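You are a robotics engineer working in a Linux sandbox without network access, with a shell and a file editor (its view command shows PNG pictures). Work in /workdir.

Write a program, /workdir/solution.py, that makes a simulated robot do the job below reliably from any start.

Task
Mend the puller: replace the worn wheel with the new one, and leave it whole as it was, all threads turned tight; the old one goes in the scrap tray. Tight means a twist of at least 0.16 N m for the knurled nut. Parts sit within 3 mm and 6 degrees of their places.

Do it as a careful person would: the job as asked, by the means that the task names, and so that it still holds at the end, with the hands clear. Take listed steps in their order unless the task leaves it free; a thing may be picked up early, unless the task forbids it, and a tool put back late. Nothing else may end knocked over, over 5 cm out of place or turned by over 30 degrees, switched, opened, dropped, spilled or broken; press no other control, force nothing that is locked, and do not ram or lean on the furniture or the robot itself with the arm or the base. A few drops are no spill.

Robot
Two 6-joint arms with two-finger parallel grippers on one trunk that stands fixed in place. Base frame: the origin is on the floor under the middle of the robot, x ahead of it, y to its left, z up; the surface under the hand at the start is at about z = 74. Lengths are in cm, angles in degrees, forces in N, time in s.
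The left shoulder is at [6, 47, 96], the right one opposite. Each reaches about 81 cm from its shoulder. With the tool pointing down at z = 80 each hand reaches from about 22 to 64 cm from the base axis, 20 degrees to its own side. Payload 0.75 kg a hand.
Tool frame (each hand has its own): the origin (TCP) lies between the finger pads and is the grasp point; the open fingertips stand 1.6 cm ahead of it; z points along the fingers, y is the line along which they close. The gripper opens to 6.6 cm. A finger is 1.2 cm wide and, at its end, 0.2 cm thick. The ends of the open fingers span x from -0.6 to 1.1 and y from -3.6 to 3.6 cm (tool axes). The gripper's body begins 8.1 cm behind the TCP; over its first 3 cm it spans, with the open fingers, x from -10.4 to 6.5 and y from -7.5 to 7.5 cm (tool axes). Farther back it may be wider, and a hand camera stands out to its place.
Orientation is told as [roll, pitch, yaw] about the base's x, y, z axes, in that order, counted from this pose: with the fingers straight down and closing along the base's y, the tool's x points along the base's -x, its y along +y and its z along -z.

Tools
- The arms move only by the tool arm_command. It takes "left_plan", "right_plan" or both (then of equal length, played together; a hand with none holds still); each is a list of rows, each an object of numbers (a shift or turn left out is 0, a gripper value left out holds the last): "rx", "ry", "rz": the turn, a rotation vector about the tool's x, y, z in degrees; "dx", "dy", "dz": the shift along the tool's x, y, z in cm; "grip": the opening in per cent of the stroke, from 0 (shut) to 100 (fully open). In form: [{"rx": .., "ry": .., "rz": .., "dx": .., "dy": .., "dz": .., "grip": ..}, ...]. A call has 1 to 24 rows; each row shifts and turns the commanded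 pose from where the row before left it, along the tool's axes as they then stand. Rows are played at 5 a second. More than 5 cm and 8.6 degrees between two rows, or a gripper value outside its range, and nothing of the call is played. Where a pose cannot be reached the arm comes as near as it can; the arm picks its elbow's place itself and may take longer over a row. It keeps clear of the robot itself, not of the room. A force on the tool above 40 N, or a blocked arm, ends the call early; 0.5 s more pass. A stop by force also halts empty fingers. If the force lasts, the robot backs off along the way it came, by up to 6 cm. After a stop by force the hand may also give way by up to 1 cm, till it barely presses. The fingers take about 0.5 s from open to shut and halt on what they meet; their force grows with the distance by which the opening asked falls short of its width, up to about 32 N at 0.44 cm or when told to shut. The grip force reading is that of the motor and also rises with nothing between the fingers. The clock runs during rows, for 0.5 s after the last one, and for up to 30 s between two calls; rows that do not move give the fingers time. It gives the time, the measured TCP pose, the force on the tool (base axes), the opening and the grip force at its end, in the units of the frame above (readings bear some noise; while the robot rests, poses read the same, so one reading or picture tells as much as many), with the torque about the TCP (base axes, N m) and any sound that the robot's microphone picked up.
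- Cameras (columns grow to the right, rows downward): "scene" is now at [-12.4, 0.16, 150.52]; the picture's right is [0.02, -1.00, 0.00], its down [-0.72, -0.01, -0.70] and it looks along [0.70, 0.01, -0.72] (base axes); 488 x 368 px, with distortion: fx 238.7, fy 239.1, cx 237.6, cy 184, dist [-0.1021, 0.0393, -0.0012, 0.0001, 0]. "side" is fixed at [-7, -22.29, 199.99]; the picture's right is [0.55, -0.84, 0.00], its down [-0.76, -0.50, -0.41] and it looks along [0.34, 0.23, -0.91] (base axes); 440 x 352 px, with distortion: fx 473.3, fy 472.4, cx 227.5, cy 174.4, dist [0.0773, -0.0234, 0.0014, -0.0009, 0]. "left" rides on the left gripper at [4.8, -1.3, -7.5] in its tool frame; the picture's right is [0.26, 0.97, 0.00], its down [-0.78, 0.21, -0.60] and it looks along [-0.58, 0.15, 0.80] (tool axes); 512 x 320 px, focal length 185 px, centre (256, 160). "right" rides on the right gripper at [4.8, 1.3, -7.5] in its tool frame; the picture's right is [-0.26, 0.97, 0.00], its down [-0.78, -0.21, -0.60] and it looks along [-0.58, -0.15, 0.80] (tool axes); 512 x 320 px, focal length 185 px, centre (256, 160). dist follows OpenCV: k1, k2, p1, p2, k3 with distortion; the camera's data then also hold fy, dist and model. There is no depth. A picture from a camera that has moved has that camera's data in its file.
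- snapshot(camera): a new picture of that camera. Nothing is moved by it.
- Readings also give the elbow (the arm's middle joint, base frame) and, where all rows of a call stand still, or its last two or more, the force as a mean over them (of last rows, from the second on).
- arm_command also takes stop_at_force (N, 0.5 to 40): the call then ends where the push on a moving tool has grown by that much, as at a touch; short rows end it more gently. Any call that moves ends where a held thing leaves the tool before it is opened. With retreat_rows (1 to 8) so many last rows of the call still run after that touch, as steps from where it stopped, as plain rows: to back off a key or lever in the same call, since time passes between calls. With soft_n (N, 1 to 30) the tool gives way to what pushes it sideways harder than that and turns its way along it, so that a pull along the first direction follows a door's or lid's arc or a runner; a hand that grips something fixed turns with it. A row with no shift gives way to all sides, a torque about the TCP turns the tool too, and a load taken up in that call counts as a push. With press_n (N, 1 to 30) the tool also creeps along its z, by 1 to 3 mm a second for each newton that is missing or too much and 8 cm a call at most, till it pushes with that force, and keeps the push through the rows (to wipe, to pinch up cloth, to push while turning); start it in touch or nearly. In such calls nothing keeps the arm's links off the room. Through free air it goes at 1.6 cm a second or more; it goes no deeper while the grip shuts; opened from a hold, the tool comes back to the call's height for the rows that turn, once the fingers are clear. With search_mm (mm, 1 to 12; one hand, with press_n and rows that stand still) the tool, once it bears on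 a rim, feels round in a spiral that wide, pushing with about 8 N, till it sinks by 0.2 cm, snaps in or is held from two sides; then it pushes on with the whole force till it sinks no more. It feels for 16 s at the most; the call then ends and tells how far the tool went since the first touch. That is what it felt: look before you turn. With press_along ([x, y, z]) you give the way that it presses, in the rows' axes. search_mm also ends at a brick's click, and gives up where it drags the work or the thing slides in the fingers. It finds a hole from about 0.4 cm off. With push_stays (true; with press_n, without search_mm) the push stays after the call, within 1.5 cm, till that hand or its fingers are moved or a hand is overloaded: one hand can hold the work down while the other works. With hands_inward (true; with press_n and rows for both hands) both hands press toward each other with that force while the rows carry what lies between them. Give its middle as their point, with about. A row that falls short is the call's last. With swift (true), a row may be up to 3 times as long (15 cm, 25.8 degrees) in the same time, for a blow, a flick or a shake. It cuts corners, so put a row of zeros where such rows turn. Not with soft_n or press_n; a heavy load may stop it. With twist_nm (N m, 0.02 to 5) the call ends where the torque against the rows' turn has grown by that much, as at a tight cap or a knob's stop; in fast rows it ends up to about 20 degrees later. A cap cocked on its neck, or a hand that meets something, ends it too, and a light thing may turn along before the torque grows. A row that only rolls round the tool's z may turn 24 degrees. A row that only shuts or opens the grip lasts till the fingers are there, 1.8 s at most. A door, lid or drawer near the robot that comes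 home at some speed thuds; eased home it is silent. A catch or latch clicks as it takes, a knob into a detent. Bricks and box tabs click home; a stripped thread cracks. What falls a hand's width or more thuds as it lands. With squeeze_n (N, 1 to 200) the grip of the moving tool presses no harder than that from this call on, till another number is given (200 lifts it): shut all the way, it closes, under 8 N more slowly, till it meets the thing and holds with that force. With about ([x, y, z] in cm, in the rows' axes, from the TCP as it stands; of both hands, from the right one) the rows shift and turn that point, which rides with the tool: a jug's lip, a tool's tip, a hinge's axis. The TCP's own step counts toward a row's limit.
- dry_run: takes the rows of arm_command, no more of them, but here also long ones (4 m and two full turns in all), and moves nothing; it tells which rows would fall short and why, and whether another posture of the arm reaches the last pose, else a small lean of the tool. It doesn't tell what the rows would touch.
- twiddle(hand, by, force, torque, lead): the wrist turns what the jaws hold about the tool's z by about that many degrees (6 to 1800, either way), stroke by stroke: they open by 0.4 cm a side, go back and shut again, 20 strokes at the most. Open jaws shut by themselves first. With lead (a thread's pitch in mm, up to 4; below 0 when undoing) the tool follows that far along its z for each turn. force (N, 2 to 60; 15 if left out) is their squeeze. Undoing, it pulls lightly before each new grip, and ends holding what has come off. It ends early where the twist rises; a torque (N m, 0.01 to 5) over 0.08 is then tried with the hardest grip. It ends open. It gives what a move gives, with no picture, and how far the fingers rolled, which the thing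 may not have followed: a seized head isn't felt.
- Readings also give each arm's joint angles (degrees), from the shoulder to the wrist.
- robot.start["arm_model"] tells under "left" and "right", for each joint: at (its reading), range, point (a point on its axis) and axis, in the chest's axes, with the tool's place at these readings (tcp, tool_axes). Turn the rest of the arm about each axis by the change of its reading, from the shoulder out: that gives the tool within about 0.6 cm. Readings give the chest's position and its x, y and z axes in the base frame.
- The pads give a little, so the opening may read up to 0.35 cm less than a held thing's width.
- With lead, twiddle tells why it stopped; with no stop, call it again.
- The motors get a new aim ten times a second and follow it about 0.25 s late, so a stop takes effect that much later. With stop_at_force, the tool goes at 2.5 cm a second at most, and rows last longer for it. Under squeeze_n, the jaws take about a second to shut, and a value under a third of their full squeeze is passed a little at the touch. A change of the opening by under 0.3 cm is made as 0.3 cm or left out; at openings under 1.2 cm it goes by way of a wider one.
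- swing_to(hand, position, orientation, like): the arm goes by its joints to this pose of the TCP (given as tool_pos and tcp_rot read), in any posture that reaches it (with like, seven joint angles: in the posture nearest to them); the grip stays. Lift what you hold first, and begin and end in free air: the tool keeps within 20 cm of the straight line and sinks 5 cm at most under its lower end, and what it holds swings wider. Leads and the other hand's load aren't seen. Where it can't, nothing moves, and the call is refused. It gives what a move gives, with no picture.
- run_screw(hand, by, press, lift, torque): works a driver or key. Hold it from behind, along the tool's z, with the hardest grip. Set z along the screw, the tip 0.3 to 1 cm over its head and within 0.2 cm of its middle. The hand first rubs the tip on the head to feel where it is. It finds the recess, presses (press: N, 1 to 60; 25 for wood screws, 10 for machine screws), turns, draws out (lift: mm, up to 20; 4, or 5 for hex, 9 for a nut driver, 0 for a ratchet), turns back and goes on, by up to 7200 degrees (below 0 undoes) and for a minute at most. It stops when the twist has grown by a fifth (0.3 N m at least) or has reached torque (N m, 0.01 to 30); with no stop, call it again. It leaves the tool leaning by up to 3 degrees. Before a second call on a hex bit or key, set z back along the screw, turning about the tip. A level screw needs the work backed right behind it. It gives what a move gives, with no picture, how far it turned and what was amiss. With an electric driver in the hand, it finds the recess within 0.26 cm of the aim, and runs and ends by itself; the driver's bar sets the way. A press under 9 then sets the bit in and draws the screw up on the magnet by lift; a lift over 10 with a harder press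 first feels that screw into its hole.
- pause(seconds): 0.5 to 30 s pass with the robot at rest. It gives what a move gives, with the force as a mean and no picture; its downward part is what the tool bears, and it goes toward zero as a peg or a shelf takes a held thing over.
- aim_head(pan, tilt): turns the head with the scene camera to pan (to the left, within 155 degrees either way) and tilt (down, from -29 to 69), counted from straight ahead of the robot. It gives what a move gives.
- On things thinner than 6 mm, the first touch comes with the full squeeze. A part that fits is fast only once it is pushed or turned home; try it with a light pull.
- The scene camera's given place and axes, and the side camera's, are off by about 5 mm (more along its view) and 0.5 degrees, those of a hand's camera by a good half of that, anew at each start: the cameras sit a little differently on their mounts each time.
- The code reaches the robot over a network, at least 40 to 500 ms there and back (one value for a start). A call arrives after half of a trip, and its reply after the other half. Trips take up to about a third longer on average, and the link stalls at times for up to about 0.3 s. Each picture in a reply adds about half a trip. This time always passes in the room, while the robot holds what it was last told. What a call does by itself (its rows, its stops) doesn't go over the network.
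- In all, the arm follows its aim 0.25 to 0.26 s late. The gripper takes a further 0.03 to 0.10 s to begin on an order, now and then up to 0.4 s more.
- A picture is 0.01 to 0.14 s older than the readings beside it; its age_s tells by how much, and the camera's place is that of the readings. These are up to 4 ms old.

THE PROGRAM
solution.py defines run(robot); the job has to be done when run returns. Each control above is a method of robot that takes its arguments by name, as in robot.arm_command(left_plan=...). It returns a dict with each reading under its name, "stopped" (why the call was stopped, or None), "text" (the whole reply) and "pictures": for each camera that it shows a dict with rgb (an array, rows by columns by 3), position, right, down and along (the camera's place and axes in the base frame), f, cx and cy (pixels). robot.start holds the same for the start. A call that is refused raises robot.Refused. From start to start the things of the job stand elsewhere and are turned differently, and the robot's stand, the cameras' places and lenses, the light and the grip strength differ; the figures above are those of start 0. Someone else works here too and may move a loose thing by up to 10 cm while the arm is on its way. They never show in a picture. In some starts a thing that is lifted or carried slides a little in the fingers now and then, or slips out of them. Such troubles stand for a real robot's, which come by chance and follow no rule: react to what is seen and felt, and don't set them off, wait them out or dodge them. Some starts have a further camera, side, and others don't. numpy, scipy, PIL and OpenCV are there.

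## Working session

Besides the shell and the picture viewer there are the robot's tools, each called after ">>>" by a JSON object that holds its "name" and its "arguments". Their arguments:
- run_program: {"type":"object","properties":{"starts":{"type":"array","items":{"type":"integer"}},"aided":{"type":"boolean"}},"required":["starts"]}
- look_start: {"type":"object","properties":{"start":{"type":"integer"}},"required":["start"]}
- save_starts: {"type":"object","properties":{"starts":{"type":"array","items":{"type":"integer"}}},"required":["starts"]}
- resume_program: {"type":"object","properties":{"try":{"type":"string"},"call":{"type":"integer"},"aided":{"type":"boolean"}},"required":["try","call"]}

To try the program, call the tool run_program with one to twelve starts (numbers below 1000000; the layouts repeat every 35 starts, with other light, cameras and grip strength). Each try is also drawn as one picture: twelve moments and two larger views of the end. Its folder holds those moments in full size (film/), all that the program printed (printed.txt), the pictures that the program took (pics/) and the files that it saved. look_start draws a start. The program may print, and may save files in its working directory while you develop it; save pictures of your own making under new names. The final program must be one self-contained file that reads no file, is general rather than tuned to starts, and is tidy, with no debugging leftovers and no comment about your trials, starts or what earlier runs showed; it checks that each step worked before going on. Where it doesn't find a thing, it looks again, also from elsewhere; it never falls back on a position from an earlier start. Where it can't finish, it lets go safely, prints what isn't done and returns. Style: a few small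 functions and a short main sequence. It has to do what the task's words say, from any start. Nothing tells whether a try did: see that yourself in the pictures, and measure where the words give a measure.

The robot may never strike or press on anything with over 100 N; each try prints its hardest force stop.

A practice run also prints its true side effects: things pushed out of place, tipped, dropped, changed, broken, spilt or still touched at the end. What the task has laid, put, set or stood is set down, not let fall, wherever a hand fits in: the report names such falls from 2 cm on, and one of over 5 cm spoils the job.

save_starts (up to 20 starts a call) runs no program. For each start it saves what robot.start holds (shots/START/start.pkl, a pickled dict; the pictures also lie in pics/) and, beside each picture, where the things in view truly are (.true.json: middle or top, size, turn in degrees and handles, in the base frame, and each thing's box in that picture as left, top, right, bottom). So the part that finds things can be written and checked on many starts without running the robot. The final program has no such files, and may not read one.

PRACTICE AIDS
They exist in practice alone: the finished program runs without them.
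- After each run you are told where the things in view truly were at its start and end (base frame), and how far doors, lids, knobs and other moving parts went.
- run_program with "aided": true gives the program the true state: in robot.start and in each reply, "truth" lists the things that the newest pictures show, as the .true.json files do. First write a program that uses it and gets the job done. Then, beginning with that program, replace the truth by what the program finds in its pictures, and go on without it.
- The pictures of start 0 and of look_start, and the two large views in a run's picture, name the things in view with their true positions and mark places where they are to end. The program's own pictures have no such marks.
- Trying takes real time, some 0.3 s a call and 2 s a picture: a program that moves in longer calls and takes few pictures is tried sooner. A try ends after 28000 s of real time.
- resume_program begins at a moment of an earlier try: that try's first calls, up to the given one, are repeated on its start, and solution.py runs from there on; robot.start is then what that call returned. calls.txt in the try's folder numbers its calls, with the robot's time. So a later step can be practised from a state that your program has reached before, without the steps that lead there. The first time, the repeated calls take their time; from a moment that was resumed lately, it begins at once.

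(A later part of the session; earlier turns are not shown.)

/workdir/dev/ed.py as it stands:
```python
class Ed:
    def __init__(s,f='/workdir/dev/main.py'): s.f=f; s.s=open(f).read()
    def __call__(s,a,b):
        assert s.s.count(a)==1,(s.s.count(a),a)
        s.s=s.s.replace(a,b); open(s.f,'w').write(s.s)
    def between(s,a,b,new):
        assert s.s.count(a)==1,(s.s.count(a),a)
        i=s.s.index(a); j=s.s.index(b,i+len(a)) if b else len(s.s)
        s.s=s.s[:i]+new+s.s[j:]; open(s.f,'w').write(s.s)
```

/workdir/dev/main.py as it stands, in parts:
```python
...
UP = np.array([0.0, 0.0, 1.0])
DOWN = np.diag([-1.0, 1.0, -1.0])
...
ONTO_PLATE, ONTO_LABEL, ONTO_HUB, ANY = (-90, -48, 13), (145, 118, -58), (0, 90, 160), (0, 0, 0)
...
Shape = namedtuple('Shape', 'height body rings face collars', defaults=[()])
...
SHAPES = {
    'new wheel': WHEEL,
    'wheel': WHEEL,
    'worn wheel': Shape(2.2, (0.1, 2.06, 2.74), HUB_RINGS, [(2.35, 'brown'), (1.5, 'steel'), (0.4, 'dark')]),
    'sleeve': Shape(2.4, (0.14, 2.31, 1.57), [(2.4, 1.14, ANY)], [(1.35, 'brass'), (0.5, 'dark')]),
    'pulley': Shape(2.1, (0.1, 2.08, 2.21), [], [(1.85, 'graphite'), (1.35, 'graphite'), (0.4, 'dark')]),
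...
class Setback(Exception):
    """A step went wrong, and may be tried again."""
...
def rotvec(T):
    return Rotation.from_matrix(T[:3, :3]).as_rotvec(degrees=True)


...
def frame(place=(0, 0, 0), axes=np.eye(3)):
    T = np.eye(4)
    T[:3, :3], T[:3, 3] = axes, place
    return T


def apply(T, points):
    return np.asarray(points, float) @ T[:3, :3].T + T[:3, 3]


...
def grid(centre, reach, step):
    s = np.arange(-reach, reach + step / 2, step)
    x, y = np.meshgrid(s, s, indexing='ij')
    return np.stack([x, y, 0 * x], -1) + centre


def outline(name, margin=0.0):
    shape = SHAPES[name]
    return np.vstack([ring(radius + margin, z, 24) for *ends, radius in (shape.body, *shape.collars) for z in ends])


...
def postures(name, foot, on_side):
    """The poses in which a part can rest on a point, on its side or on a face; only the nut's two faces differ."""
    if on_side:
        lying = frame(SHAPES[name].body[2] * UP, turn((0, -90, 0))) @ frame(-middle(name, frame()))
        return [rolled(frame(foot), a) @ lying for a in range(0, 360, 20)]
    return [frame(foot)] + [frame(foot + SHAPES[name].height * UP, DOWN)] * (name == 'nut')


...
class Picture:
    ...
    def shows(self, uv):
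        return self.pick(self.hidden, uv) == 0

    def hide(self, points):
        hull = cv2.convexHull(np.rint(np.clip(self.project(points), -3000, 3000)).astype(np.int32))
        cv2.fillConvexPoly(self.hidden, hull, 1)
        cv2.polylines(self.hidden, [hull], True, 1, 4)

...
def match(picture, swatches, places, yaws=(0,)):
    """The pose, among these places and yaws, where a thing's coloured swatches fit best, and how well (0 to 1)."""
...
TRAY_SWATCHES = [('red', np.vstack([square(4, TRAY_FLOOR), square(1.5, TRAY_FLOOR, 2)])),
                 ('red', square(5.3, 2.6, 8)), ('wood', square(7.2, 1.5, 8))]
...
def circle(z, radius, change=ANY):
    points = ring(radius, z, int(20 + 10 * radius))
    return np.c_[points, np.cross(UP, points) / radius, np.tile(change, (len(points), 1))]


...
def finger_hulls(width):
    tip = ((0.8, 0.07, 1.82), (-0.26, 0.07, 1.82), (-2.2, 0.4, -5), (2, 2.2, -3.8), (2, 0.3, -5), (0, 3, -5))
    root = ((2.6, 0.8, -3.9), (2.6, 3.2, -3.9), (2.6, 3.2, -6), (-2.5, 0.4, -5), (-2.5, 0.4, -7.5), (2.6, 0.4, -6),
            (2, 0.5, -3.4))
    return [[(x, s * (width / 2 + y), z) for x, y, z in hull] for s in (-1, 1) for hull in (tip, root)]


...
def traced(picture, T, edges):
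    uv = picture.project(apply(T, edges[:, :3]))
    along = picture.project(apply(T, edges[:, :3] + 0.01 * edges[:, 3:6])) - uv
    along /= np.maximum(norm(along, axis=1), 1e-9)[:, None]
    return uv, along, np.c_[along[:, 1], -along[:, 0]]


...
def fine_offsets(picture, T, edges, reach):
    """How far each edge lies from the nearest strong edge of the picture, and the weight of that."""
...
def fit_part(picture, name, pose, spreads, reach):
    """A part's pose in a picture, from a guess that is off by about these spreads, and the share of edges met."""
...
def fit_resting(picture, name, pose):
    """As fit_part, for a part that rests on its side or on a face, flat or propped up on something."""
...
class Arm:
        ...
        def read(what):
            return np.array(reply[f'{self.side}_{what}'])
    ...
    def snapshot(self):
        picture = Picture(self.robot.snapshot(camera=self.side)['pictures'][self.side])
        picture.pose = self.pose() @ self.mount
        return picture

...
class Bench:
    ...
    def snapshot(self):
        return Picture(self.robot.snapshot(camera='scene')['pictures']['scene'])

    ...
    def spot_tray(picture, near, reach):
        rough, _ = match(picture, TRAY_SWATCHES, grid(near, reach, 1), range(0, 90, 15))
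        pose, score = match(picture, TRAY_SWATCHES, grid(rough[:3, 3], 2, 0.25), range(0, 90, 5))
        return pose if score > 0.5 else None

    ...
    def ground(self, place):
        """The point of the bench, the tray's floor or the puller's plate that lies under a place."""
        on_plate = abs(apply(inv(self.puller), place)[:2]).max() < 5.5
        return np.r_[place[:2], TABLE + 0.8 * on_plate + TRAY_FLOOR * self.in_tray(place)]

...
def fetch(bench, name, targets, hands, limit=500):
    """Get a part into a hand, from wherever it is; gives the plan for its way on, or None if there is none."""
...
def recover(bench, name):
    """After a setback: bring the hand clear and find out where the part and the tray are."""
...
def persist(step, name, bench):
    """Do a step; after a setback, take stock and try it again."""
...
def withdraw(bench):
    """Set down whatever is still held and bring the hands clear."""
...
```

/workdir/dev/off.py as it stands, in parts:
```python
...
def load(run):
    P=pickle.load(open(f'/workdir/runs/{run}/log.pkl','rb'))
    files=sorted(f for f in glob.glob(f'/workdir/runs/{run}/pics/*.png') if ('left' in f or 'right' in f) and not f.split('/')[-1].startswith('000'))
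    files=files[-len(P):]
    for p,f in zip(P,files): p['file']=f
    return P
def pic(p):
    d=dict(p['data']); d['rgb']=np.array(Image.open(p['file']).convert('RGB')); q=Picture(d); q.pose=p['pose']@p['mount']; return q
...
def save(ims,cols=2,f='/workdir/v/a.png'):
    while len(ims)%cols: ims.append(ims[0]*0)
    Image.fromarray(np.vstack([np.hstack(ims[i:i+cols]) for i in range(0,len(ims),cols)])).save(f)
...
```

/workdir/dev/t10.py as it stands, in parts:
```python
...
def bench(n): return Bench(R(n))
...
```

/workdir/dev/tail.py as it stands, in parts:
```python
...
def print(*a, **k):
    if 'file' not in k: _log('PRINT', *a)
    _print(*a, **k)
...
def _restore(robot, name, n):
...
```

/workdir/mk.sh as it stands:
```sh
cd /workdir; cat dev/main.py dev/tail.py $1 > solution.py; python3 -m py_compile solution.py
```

View /workdir/v/a.png

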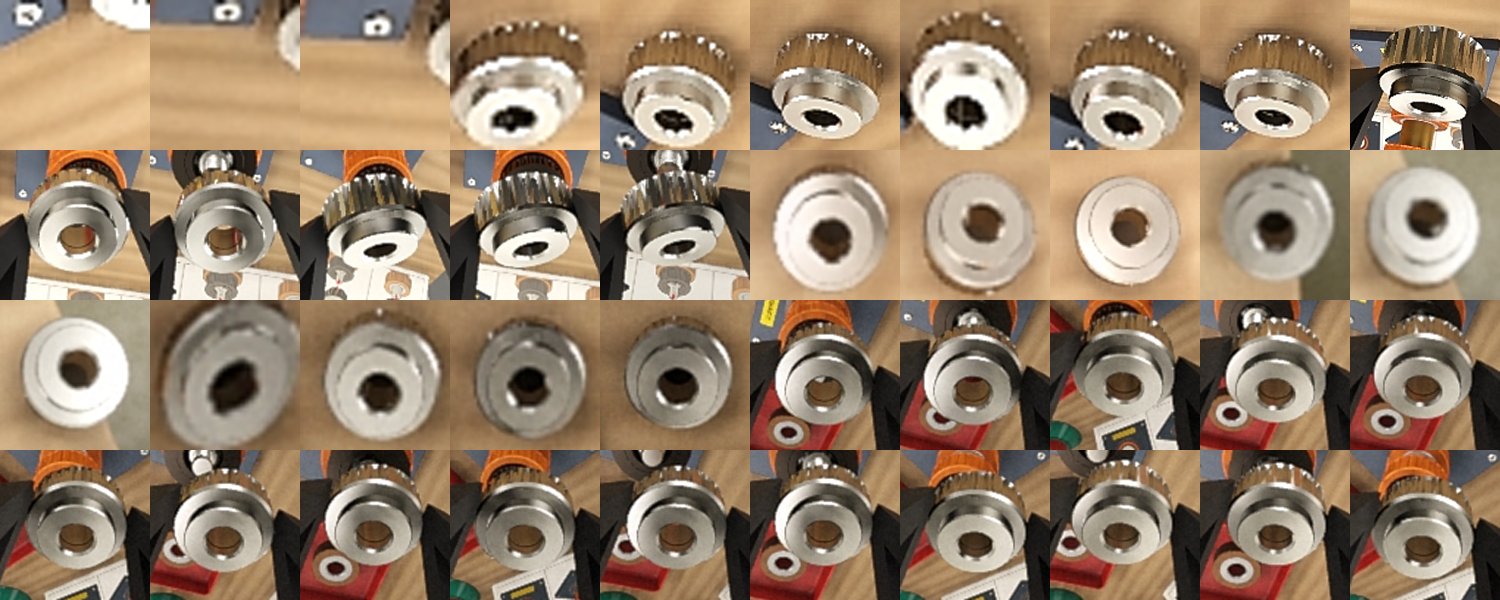

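```bash
cd /workdir/dev; cat > t78.py <<'E'
from off import *
from multiprocessing import Pool
D=pickle.load(open('t77.pkl','rb'))
FL=frame(2*UP,DOWN)
def picture(x):
    d=dict(x['data']); d['rgb']=np.array(Image.open(x['file']).convert('RGB')); q=Picture(d); q.pose=x['pose']
    for h in finger_hulls(x['width']): q.hide(apply(inv(x['mount']),h))
    return q
def shape(r,z,r2=None):
    M.SHAPES['nut']=Shape(2.0,(z,1.95,1.81),[(2.0,0.61,ANY),(0,0.61,ANY)],SHAPES['nut'].face,[(0,z,r)])
def one(a):
    shape(*a); S=[]
    for x,q in Q:
        if x['held']: S.append(fit_part(q,'nut',x['hand']@x['load']@FL,(0.4,0.4,0.4,6,6),1.2)[1])
        else: S.append(fit_resting(q,'nut',frame(np.r_[x['c'][:2],74])@FL)[1])
    h=np.array([bool(x['held']) for x,q in Q]); S=np.array(S)
    return a,S[h].mean().round(3),S[~h].mean().round(3)
if __name__=='__main__':
    Q=[(x,picture(x)) for x in D if x['down'] and x['dist']<22]
    for r in Pool(2).map(one,[(r,z) for r in (1.15,1.2,1.25,1.3,1.35,1.4) for z in (0.6,0.68,0.76,0.84)]): print(r[0],float(r[1]),float(r[2]),end=' | ')
E
python3 t78.py
```

```text
(1.15, 0.6) 0.569 0.638 | (1.15, 0.68) 0.572 0.641 | (1.15, 0.76) 0.565 0.627 | (1.15, 0.84) 0.552 0.61 | (1.2, 0.6) 0.58 0.703 | (1.2, 0.68) 0.59 0.715 | (1.2, 0.76) 0.591 0.7 | (1.2, 0.84) 0.595 0.689 | (1.25, 0.6) 0.618 0.791 | (1.25, 0.68) 0.653 0.804 | (1.25, 0.76) 0.66 0.788 | (1.25, 0.84) 0.654 0.774 | (1.3, 0.6) 0.688 0.844 | (1.3, 0.68) 0.683 0.843 | (1.3, 0.76) 0.694 0.833 | (1.3, 0.84) 0.685 0.802 | (1.35, 0.6) 0.695 0.834 | (1.35, 0.68) 0.688 0.829 | (1.35, 0.76) 0.671 0.811 | (1.35, 0.84) 0.669 0.789 | (1.4, 0.6) 0.696 0.802 | (1.4, 0.68) 0.667 0.78 | (1.4, 0.76) 0.64 0.767 | (1.4, 0.84) 0.634 0.746 | 
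```

```bash
cd /workdir/dev; cat > t79.py <<'E'
from t78 import *
shape(1.32,0.65)
def collar(q,pose):
    T=inv(q.pose)@pose; e=circle(0,1.32)
    off,w=fine_offsets(q,T,e,1.5); uv=traced(q,T,e)[0]
    return ((w>0.05)&(abs(off)<1.2)).sum()/max(q.shows(uv).sum(),10)
def two(i):
    x=D[i]; q=picture(x)
    if x['held']:
        base=x['hand']@x['load']
        if x['down']: base=x['hand']@frame(np.r_[x['load'][:2,3]*0,2.32],x['load'][:3,:3])
        u=fit_part(q,'nut',base,(0.4,0.4,0.4,6,6),1.2); f=fit_part(q,'nut',base@FL,(0.4,0.4,0.4,6,6),1.2)
    else:
        base=frame(np.r_[x['c'][:2],74 if x['c'][2]<75.3 else 74.8]); u=fit_resting(q,'nut',base); f=fit_resting(q,'nut',base@FL)
    v=x['pose'][:3,3]-x['c']; ob=np.degrees(np.arccos(v[2]/norm(v)))
    return bool(x['held']),x['down'],x['dist'],ob,u[1],f[1],collar(q,f[0]),collar(q,u[0]@FL),i
if __name__=='__main__':
    I=[i for i,x in enumerate(D) if x['down'] or (x['run']>'030' and (x['held'] or i%2))]
    R=np.array(Pool(2).map(two,I),float); np.save('t79.npy',R)
    R=R[np.maximum(R[:,4],R[:,5])>0.55]
    print('flipped: held dist oblique up flip collar collar_at_up'); print(R[R[:,1]==1][:,[0,2,3,4,5,6,7]][[*range(0,22),-8,-6,-4,-2,-1]])
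    U=R[R[:,1]==0]
    for t,k in (('held',U[:,0]==1),('rest<15deg',(U[:,0]==0)&(U[:,3]<15)),('rest15-30',(U[:,0]==0)&(U[:,3]>15)&(U[:,3]<30)),('rest>30',(U[:,0]==0)&(U[:,3]>30))):
        pc=[50,90,99,100]; print(t,k.sum(),'flip-up',np.percentile(U[k,5]-U[k,4],pc),'collar',np.percentile(U[k,6],pc),'at up',np.percentile(U[k,7],pc))
E
python3 t79.py
```

```text
flipped: held dist oblique up flip collar collar_at_up
[[ 0.   29.86 51.16  0.61  0.88  1.    0.42]
 [ 0.   19.89 51.12  0.67  0.73  1.    0.67]
 [ 0.   12.67 55.73  0.61  0.65  0.33  0.61]
 [ 0.   28.54 40.56  0.7   0.93  0.91  0.61]
 [ 0.   20.28 50.86  0.72  0.78  1.    0.82]
 [ 0.   12.52 55.77  0.66  0.7   0.7   0.61]
 [ 1.    8.25 64.45  0.61  0.53  0.7   0.58]
 [ 1.   10.   30.4   0.76  0.83  0.88  0.48]
 [ 1.   10.06 34.28  0.67  0.7   0.88  0.52]
 [ 1.   10.03 41.84  0.54  0.59  0.55  0.55]
 [ 1.    9.98 34.38  0.58  0.55  0.55  0.52]
 [ 1.   10.04 35.1   0.54  0.6   0.7   0.45]
 [ 0.   20.16 12.81  0.74  0.93  0.97  0.91]
 [ 0.   20.44 22.12  0.72  0.89  0.85  0.91]
 [ 0.   13.21 14.74  0.75  0.86  1.    0.67]
 [ 0.   20.38 14.88  0.81  0.93  0.97  0.76]
 [ 0.   20.1  20.81  0.73  0.86  0.76  0.73]
 [ 0.   13.75 13.95  0.8   0.82  0.73  0.39]
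 [ 0.   30.05 22.13  0.76  0.84  0.67  0.79]
 [ 0.   20.85 22.39  0.79  0.91  0.76  0.67]
 [ 0.   20.55 14.03  0.86  0.9   0.97  0.79]
 [ 0.   13.93 20.09  0.74  0.9   0.94  0.48]
 [ 1.   10.14 39.16  0.59  0.53  0.67  0.7 ]
 [ 1.   10.12 29.97  0.5   0.58  0.64  0.73]
 [ 1.   10.18 32.72  0.77  0.66  0.79  0.45]
 [ 1.   10.26 15.27  0.61  0.65  0.73  0.64]
 [ 0.   16.81  8.86  0.9   0.83  0.7   0.58]]
held 240 flip-up [-0.38 -0.28 -0.14  0.2 ] collar [0.48 0.64 0.7  0.72] at up [0.24 0.4  0.52 0.55]
rest<15deg 33 flip-up [-0.38 -0.33 -0.27 -0.26] collar [0.24 0.41 0.5  0.52] at up [0.24 0.41 0.56 0.61]
rest15-30 102 flip-up [-0.41 -0.34 -0.22 -0.2 ] collar [0.21 0.39 0.45 0.45] at up [0.18 0.36 0.45 0.52]
rest>30 188 flip-up [-0.39 -0.17  0.17  0.26] collar [0.42 0.72 0.88 1.  ] at up [0.12 0.47 0.92 1.  ]
```

```bash
cd /workdir/dev; cat > t80.py <<'E'
from off import *
D=pickle.load(open('t77.pkl','rb')); R=np.load('t79.npy'); R=R[np.maximum(R[:,4],R[:,5])>0.55]
U=R[(R[:,1]==0)&(R[:,5]-R[:,4]>-0.17)]; ims=[]
for r in U:
    x=D[int(r[8])]; print(x['run'][:3]+x['run'][9:],x['n'],x['held'],r[2:6],x['uv'].astype(int),end=' | ')
    k=int(185*3.2/x['dist']); uv=x['uv'].astype(int)
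    im=np.pad(np.array(Image.open(x['file']).convert('RGB')),((k,k),(k,k),(0,0)))[uv[1]:uv[1]+2*k,uv[0]:uv[0]+2*k]
    ims.append(cv2.resize(im,(110,110),interpolation=cv2.INTER_CUBIC))
save(ims,12)
E
python3 t80.py
```

```text
03033 136 None [32.44 50.99  0.67  0.52] [309  94] | 03043 69 nut [10.21 28.92  0.73  0.59] [248 134] | 03045 220 wheel [32.78 38.62  0.6   0.46] [143 122] | 03046 161 None [25.98 70.06  0.85  0.68] [250 171] | 03046 259 nut [ 9.89 30.14  0.72  0.56] [258 139] | 03247 163 None [30.71 61.35  0.83  0.68] [263 146] | 03255 140 None [29.31 73.37  0.75  0.69] [285 188] | 04366 116 sleeve [18.9  43.62  0.38  0.59] [342 157] | 04369 155 None [30.58 61.31  0.74  0.6 ] [241 143] | 04571 153 None [31.   61.49  0.57  0.48] [209 135] | 04571 212 None [29.4  59.08  0.59  0.44] [145 102] | 04574 201 None [25.14 34.64  0.35  0.56] [324 131] | 046172 231 None [20.52 53.82  0.56  0.43] [176 168] | 046207 157 None [26.63 70.89  0.59  0.62] [200 166] | 046242 153 None [32.5  62.94  0.61  0.64] [220 143] | 047102 170 None [31.28 73.42  0.45  0.71] [215 177] | 047137 168 None [27.22 70.87  0.65  0.62] [212 168] | 047137 178 None [22.04 66.12  0.58  0.47] [ 78 100] | 047277 158 None [32.31 63.17  0.63  0.63] [216 143] | 051110 140 worn wheel [23.57 64.91  0.55  0.46] [262 154] | 052118 235 None [27.23 50.53  0.69  0.53] [281 133] | 052119 163 None [30.72 60.53  0.52  0.56] [218 133] | 052122 159 None [29.73 58.34  0.58  0.55] [205 137] | 052125 150 None [26.58 70.43  0.55  0.71] [322 181] | 
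```

View /workdir/v/a.png

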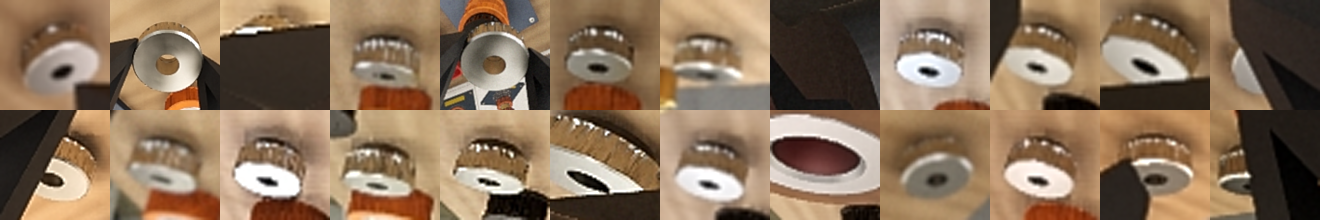

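```bash
cd /workdir/dev && python3 - <<'E'
from ed import Ed
e=Ed()
e("""Shape(2.0, (0.68, 1.95, 1.81), [(2.0, 0.61, ANY), (0, 0.61, ANY)],""","""Shape(2.0, (0.66, 1.95, 1.81), [(2.0, 0.61, ANY), (0, 0.61, ANY)],""")
e("[(0, 0.68, 1.4)]),","[(0, 0.66, 1.32)]),")
e("""    return (propped, better - 0.1) if better - 0.1 > share else (flat, share)
""","""    return (propped, better - 0.1) if better - 0.1 > share else (flat, share)


def fit_posture(picture, name, foot, on_side=False):
    \"\"\"As fit_resting, in whichever posture fits best.

    An upturned nut shows the upright one's edges too, but not the other way round, so a close call means upturned.
    \"\"\"
    fits = [fit_resting(picture, name, pose) for pose in postures(name, foot, on_side)]
    return max(fits, key=lambda found: found[1] + 0.1 * (found[0][2, 2] < -0.5))
""")
e('''    """Find a loose part with the hand's camera near where it was last seen."""''','''    """Find a loose part with the hand's camera near where it was last seen; tells whether it stands there upright."""''')
e("""            pose, share = fit_resting(picture, name, frame(bench.ground(rough)))
""","""            pose, share = fit_posture(picture, name, bench.ground(rough))
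""")
e("""                bench.loose[name] = bench.ground(pose[:3, 3])
                return True
""","""                bench.loose[name] = bench.ground(pose[:3, 3])
                return pose[2, 2] > 0
""")
e("""            for posture in postures(name, bench.ground(rough), on_side):
                pose, share = fit_resting(picture, name, posture)
                if share - 0.04 * on_side > best_share:
                    best, best_share = pose, share - 0.04 * on_side
""","""            pose, share = fit_posture(picture, name, bench.ground(rough), on_side)
            if share - 0.04 * on_side > best_share:
                best, best_share = pose, share - 0.04 * on_side
""")
e("""        self.held, self.load, self.askew, self.lean, self.troubles = None, None, False, 0, []
""","""        self.held, self.load, self.askew, self.fumbles = None, None, False, 0
        self.lean, self.troubles = 0, []
""")
e("""    arm.held, arm.load, arm.askew = name, inv(arm.pose()) @ pose, False
""","""    arm.held, arm.load, arm.askew, arm.fumbles = name, inv(arm.pose()) @ pose, False, 0
""")
e("""        askew = bench.working.held and bench.working.askew
        how = None if askew else fetch(""","""        poor_grip = bench.working.held and (bench.working.askew or bench.working.fumbles > 1)
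        how = None if poor_grip else fetch(""")
e("""    arm.troubles.append(arm.pose())
""","""    arm.troubles.append(arm.pose())
    arm.fumbles += 1
""")
E
awk 'length>120{print FILENAME": "FNR": "length}' main.py; cat x3.py; cd ..; grep -E "PRINT|tray|match" runs/052_start121/log.txt | awk '$1>165 && $1<225' | cut -c1-170 | head -30
```

```text
def _run(robot):
    bench = _restore(robot, '032_start54', 154)
    arm = bench.arms[0]; call_up(arm, bench); out = []
    arm.travel(arm.aimed(np.array([32, 5, 96.]), 10))
    def ok(T):
        last, rows = arm.forward(arm.q)[0], []
        for G in (frame((6, 0, 12)) @ T, frame((6, 0, 0)) @ T, T):
            r = inv(last) @ G; last = G
            rows.append(dict(zip(('dx', 'dy', 'dz', 'rx', 'ry', 'rz'), np.r_[r[:3, 3], rotvec(r)].tolist())))
        return 'every row is in reach' in robot.r.dry_run(left_plan=rows)['text']
    for z in (76.4, 79):
      for lean in (-35, 0, 20, 45):
        for h in (-140, -110, -90, -60, -30, 0, 30):
            lo, hi = 12, 36
            for _ in range(6):
                m = (lo + hi) / 2
                if ok(frame((m, 2, z), tool_axes([0, -lean, h]))): hi = m
                else: lo = m
            out.append((z, lean, h, hi))
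    pickle.dump(out, open('probe.pkl', 'wb'))
168  322    match 0.82 [47.29 -6.31 74.4 ]
168  322    match 0.85 [47.27 -6.19 74.4 ]
168  322 PRINT Setback: the tray is not where it was.
173  329    match 0.85 [44.79 -5.31 74.  ]
173  329    match 0.86 [44.51 -5.35 74.  ]
175  333    match 0.81 [47.01 -5.35 74.4 ]
175  333    match 0.84 [47.57 -6.08 74.4 ]
175  333 PRINT Setback: the tray is not where it was.
180  340    match 0.84 [44.51 -5.35 74.  ]
180  340    match 0.86 [44.49 -5.33 74.  ]
182  344    match 0.75 [43.49 -5.33 74.4 ]
182  344    match 0.82 [43.93 -5.58 74.4 ]
187  350    match 0.90 [44.8  -5.43 74.  ]
189  355    match 0.87 [29.93  2.04 74.  ]
191  356    match 0.92 [30.   2.1 74. ]
213  394    match 0.94 [35.46 27.41 74.  ]
215  396    match 0.94 [35.4  27.56 74.  ]
```

```bash
cd /workdir/dev; cat > t81.py <<'E'
from off import *
import re,os
from multiprocessing import Pool
def one(d):
    run=os.path.basename(d); out=[]
    try: P={p['n']:p for p in load(run)}; L=open(d+'/log.txt').read()
    except Exception: return out
    for m in re.finditer(r'(?m)^ *(\d+) +\d+ == lay_down \w+ +(\[.*?\])',L):
        n=int(m.group(1)); p=next((P[k] for k in range(n+1,n+4) if k in P),None)
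        if not p or p['held']!='worn wheel' or 'file' not in p: continue
        dd,arms,w,c0=pickle.loads(pickle.load(open(d+'/ck.pkl','rb'))[p['n']-1]); tray=dd['tray']
        q=pic(p)
        for h in finger_hulls(p['width'])+[apply(p['load'],outline('worn wheel',0.1))]: q.hide(apply(inv(p['mount']),h))
        foot=tray[:3,3]*(1,1,0)+(0,0,74.4)
        rough,_=match(q,TRAY_SWATCHES,grid(foot,12,1),range(0,90,15)); pose,s=match(q,TRAY_SWATCHES,grid(rough[:3,3],2,.25),range(0,90,5))
        near,s2=match(q,TRAY_SWATCHES,grid(tray[:3,3],1.5,.5),rotvec(tray)[2]+np.array([-5,0,5]))
        T=[t for t in p['truth'] or [] if t['name']=='scrap tray' and 'centre' in t]
        true=norm((np.array(T[0]['centre'])+dd['axis']-c0-foot)[:2]) if T and c0 is not None else -1
        out.append((run,p['n'],norm((pose[:3,3]-foot)[:2]),s,s2,true))
    return out
if __name__=='__main__':
    R=sum(Pool(2).map(one,sorted(glob.glob('/workdir/runs/0[3-9]*_*'))),[])
    print(len(R),np.percentile([r[2] for r in R],[50,75,90]),np.percentile([r[4]/r[3] for r in R if 0<=r[5]<1.8],[0,5,25,50]))
    for r in R:
        if r[2]>2.2 or r[5]>1.8 or r[4]<0.85*r[3]: print(r[0],r[1],'best off %.1f score %.2f, at expected %.2f, truly off %.1f'%r[2:])
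E
python3 t81.py
```

```text
70 [1.18 1.46 2.02] [0.87 0.9  0.93 0.96]
052_start121 168 best off 3.5 score 0.85, at expected 0.78, truly off 0.1
052_start121 175 best off 3.1 score 0.84, at expected 0.83, truly off 0.2
052_start125 141 best off 2.2 score 0.87, at expected 0.77, truly off 0.4
052_start145 139 best off 3.9 score 0.76, at expected 0.71, truly off 0.8
```

```bash
cd /workdir/dev && python3 - <<'E'
from ed import Ed
e=Ed()
e("""    if name == 'worn wheel':
        tray = bench.spot_tray(picture, foot, 12)
        if tray is None or norm((tray[:3, 3] - foot)[:2]) > 2.8:
            raise Setback('the tray is not where it was')
""","""    if name == 'worn wheel' and bench.tray_off(picture, foot) > 2.8 and bench.tray_off(bench.snapshot(), foot) > 1.5:
        raise Setback('the tray is not where it was')
""")
e("""    def spot_part(self, picture""","""    def tray_off(self, picture, place):
        \"\"\"How far from a place a picture shows the tray.\"\"\"
        tray = self.spot_tray(picture, place, 12)
        return np.inf if tray is None else norm((tray[:3, 3] - place)[:2])

    def spot_part(self, picture""")
E
awk 'length>120{print FILENAME": "FNR": "length}' main.py
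cat > x1.py <<'E'

def _run(robot):
    bench = _restore(robot, '052_start118', 285)
    for a in bench.arms: a.fumbles = 0
    recover(bench, 'nut')
    persist(install, 'nut', bench)
    withdraw(bench)
E
cd ..; sh mk.sh dev/x1.py
```

```text
(no output)
```

>>> {"name": "resume_program", "arguments": {"try": "052_start118", "call": 285, "aided": true}}

```text
start 118: the program ran to its end; ended at 675 s after 124 calls; force stops 0; side effects: none; picture: runs/053_start118/film.png
truly, at the start (base frame, cm): wheel middle [45.3, 13.3, 75.1], turned -21.0 degrees; wheel middle [38.5, 0.5, 83.1], turned -90.0 degrees; toothed pulley middle [38.5, 0.5, 85.2], turned -90.0 degrees; knurled nut middle [38.5, 0.5, 87.3], turned -90.0 degrees; worn wheel middle [38.5, 0.5, 78.5], turned -90.0 degrees; scrap tray top [39.5, -14.7, 74.4], turned -90.0 degrees; binding thread cone middle [28.5, -29.2, 82.4], turned -40.0 degrees; binding thread cone middle [41.0, -29.2, 82.4], turned 10.0 degrees; scrap tray middle [39.5, -14.7, 75.5], turned -90.0 degrees; binding thread cone middle [53.5, -29.2, 82.4], turned -90.0 degrees; square post middle [50.0, -39.7, 86.6], turned -90.0 degrees; square post middle [56.0, -39.7, 86.6], turned -90.0 degrees; puller leaflet middle [66.6, -1.1, 87.3], turned -94.0 degrees; door lever middle [71.4, 41.1, 102.1], turned to -0.0 degrees (shut 0.0, open 40.0); post holder middle [53.0, -39.7, 75.6], turned 0.0 degrees
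truly, at the end (base frame, cm): wheel middle [38.5, 0.5, 78.5], turned -22.0 degrees; spacer sleeve middle [38.5, 0.5, 80.8], turned -91.0 degrees; wheel middle [38.5, 0.5, 83.1], turned -87.0 degrees; toothed pulley middle [38.5, 0.5, 85.2], turned -142.0 degrees; knurled nut middle [38.5, 0.5, 87.3], turned 106.0 degrees; worn wheel middle [39.9, -14.4, 75.5], turned -114.0 degrees; scrap tray top [39.6, -14.6, 74.4], turned -90.0 degrees; binding thread cone middle [28.5, -29.2, 82.4], turned -40.0 degrees; binding thread cone middle [41.0, -29.2, 82.4], turned 10.0 degrees; square post middle [50.0, -39.7, 86.6], turned -90.0 degrees; square post middle [56.0, -39.7, 86.6], turned -90.0 degrees; binding thread cone middle [53.5, -29.2, 82.4], turned -90.0 degrees; scrap tray middle [39.6, -14.6, 75.5], turned -90.0 degrees; thread guide bar middle [27.0, -58.2, 75.8], turned -90.0 degrees; bar rest middle [27.0, -58.2, 74.7], turned -90.0 degrees; post holder middle [53.0, -39.7, 75.6], turned 0.0 degrees
truly, parts that move: door lever turns from 0 (shut) to 40 (open) degrees: -0 at the start, -0 to -0 on the way, -0 at the end
```

```bash
cd /workdir && grep -E "==|TRUE|discern|PRINT|!!" runs/053_start118/log.txt | cut -c1-150 | head -40; cp dev/main.py dev/main_v49.py; sh mk.sh
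```

```text
285    0 == recover  nut
289  447    TRUE wheel [0.  0.  3.4] tilt 0 yaw -22.0; wheel [0. 0. 8.] tilt 0 yaw -87.0; toothed pulley [ 0.    0.   10.15] tilt 0 yaw -142.0; knurle
293  453 == search  nut
295  456    discern nut -> [34.77 10.49 76.02]
297  460    discern nut -> [34.74 10.54 76.01]
297  460 == turn_up  nut [34.74 10.54 76.01]
299  468    TRUE spacer sleeve [0.  0.  5.6] tilt 0 yaw -91.0
310  488 == search  nut
312  492    TRUE knurled nut [-1.9 15.2  0.9] tilt 90 yaw 84.0
312  492    discern nut -> [37.8  15.51 75.82]
314  496    discern nut -> [37.7  15.49 75.81]
314  496 == turn_up  nut [37.7  15.49 75.81]
327  520 == search  nut
329  524    TRUE knurled nut [-1.9 15.   0. ] tilt 0 yaw 140.0
329  524    discern nut -> [36.76 15.4  74.  ]
331  528    discern nut -> [36.71 15.38 73.99]
331  528 == pick_up left  nut 0 0
339  540 == start_nut left  [38.36  0.42 88.62]
341  543    TRUE knurled nut [-0.5  3.1 18.1] tilt 1 yaw 105.0
343  545    TRUE knurled nut [ 0.2  0.2 17.2] tilt 1 yaw 105.0
349  558 == tighten left  0
392  652    !! ['stopped in row 14 (left hand): the torque grew by the amount asked; the commanded pose is now the measured one']
406  668    TRUE knurled nut [ 0.   0.  12.3] tilt 0 yaw 106.0
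```

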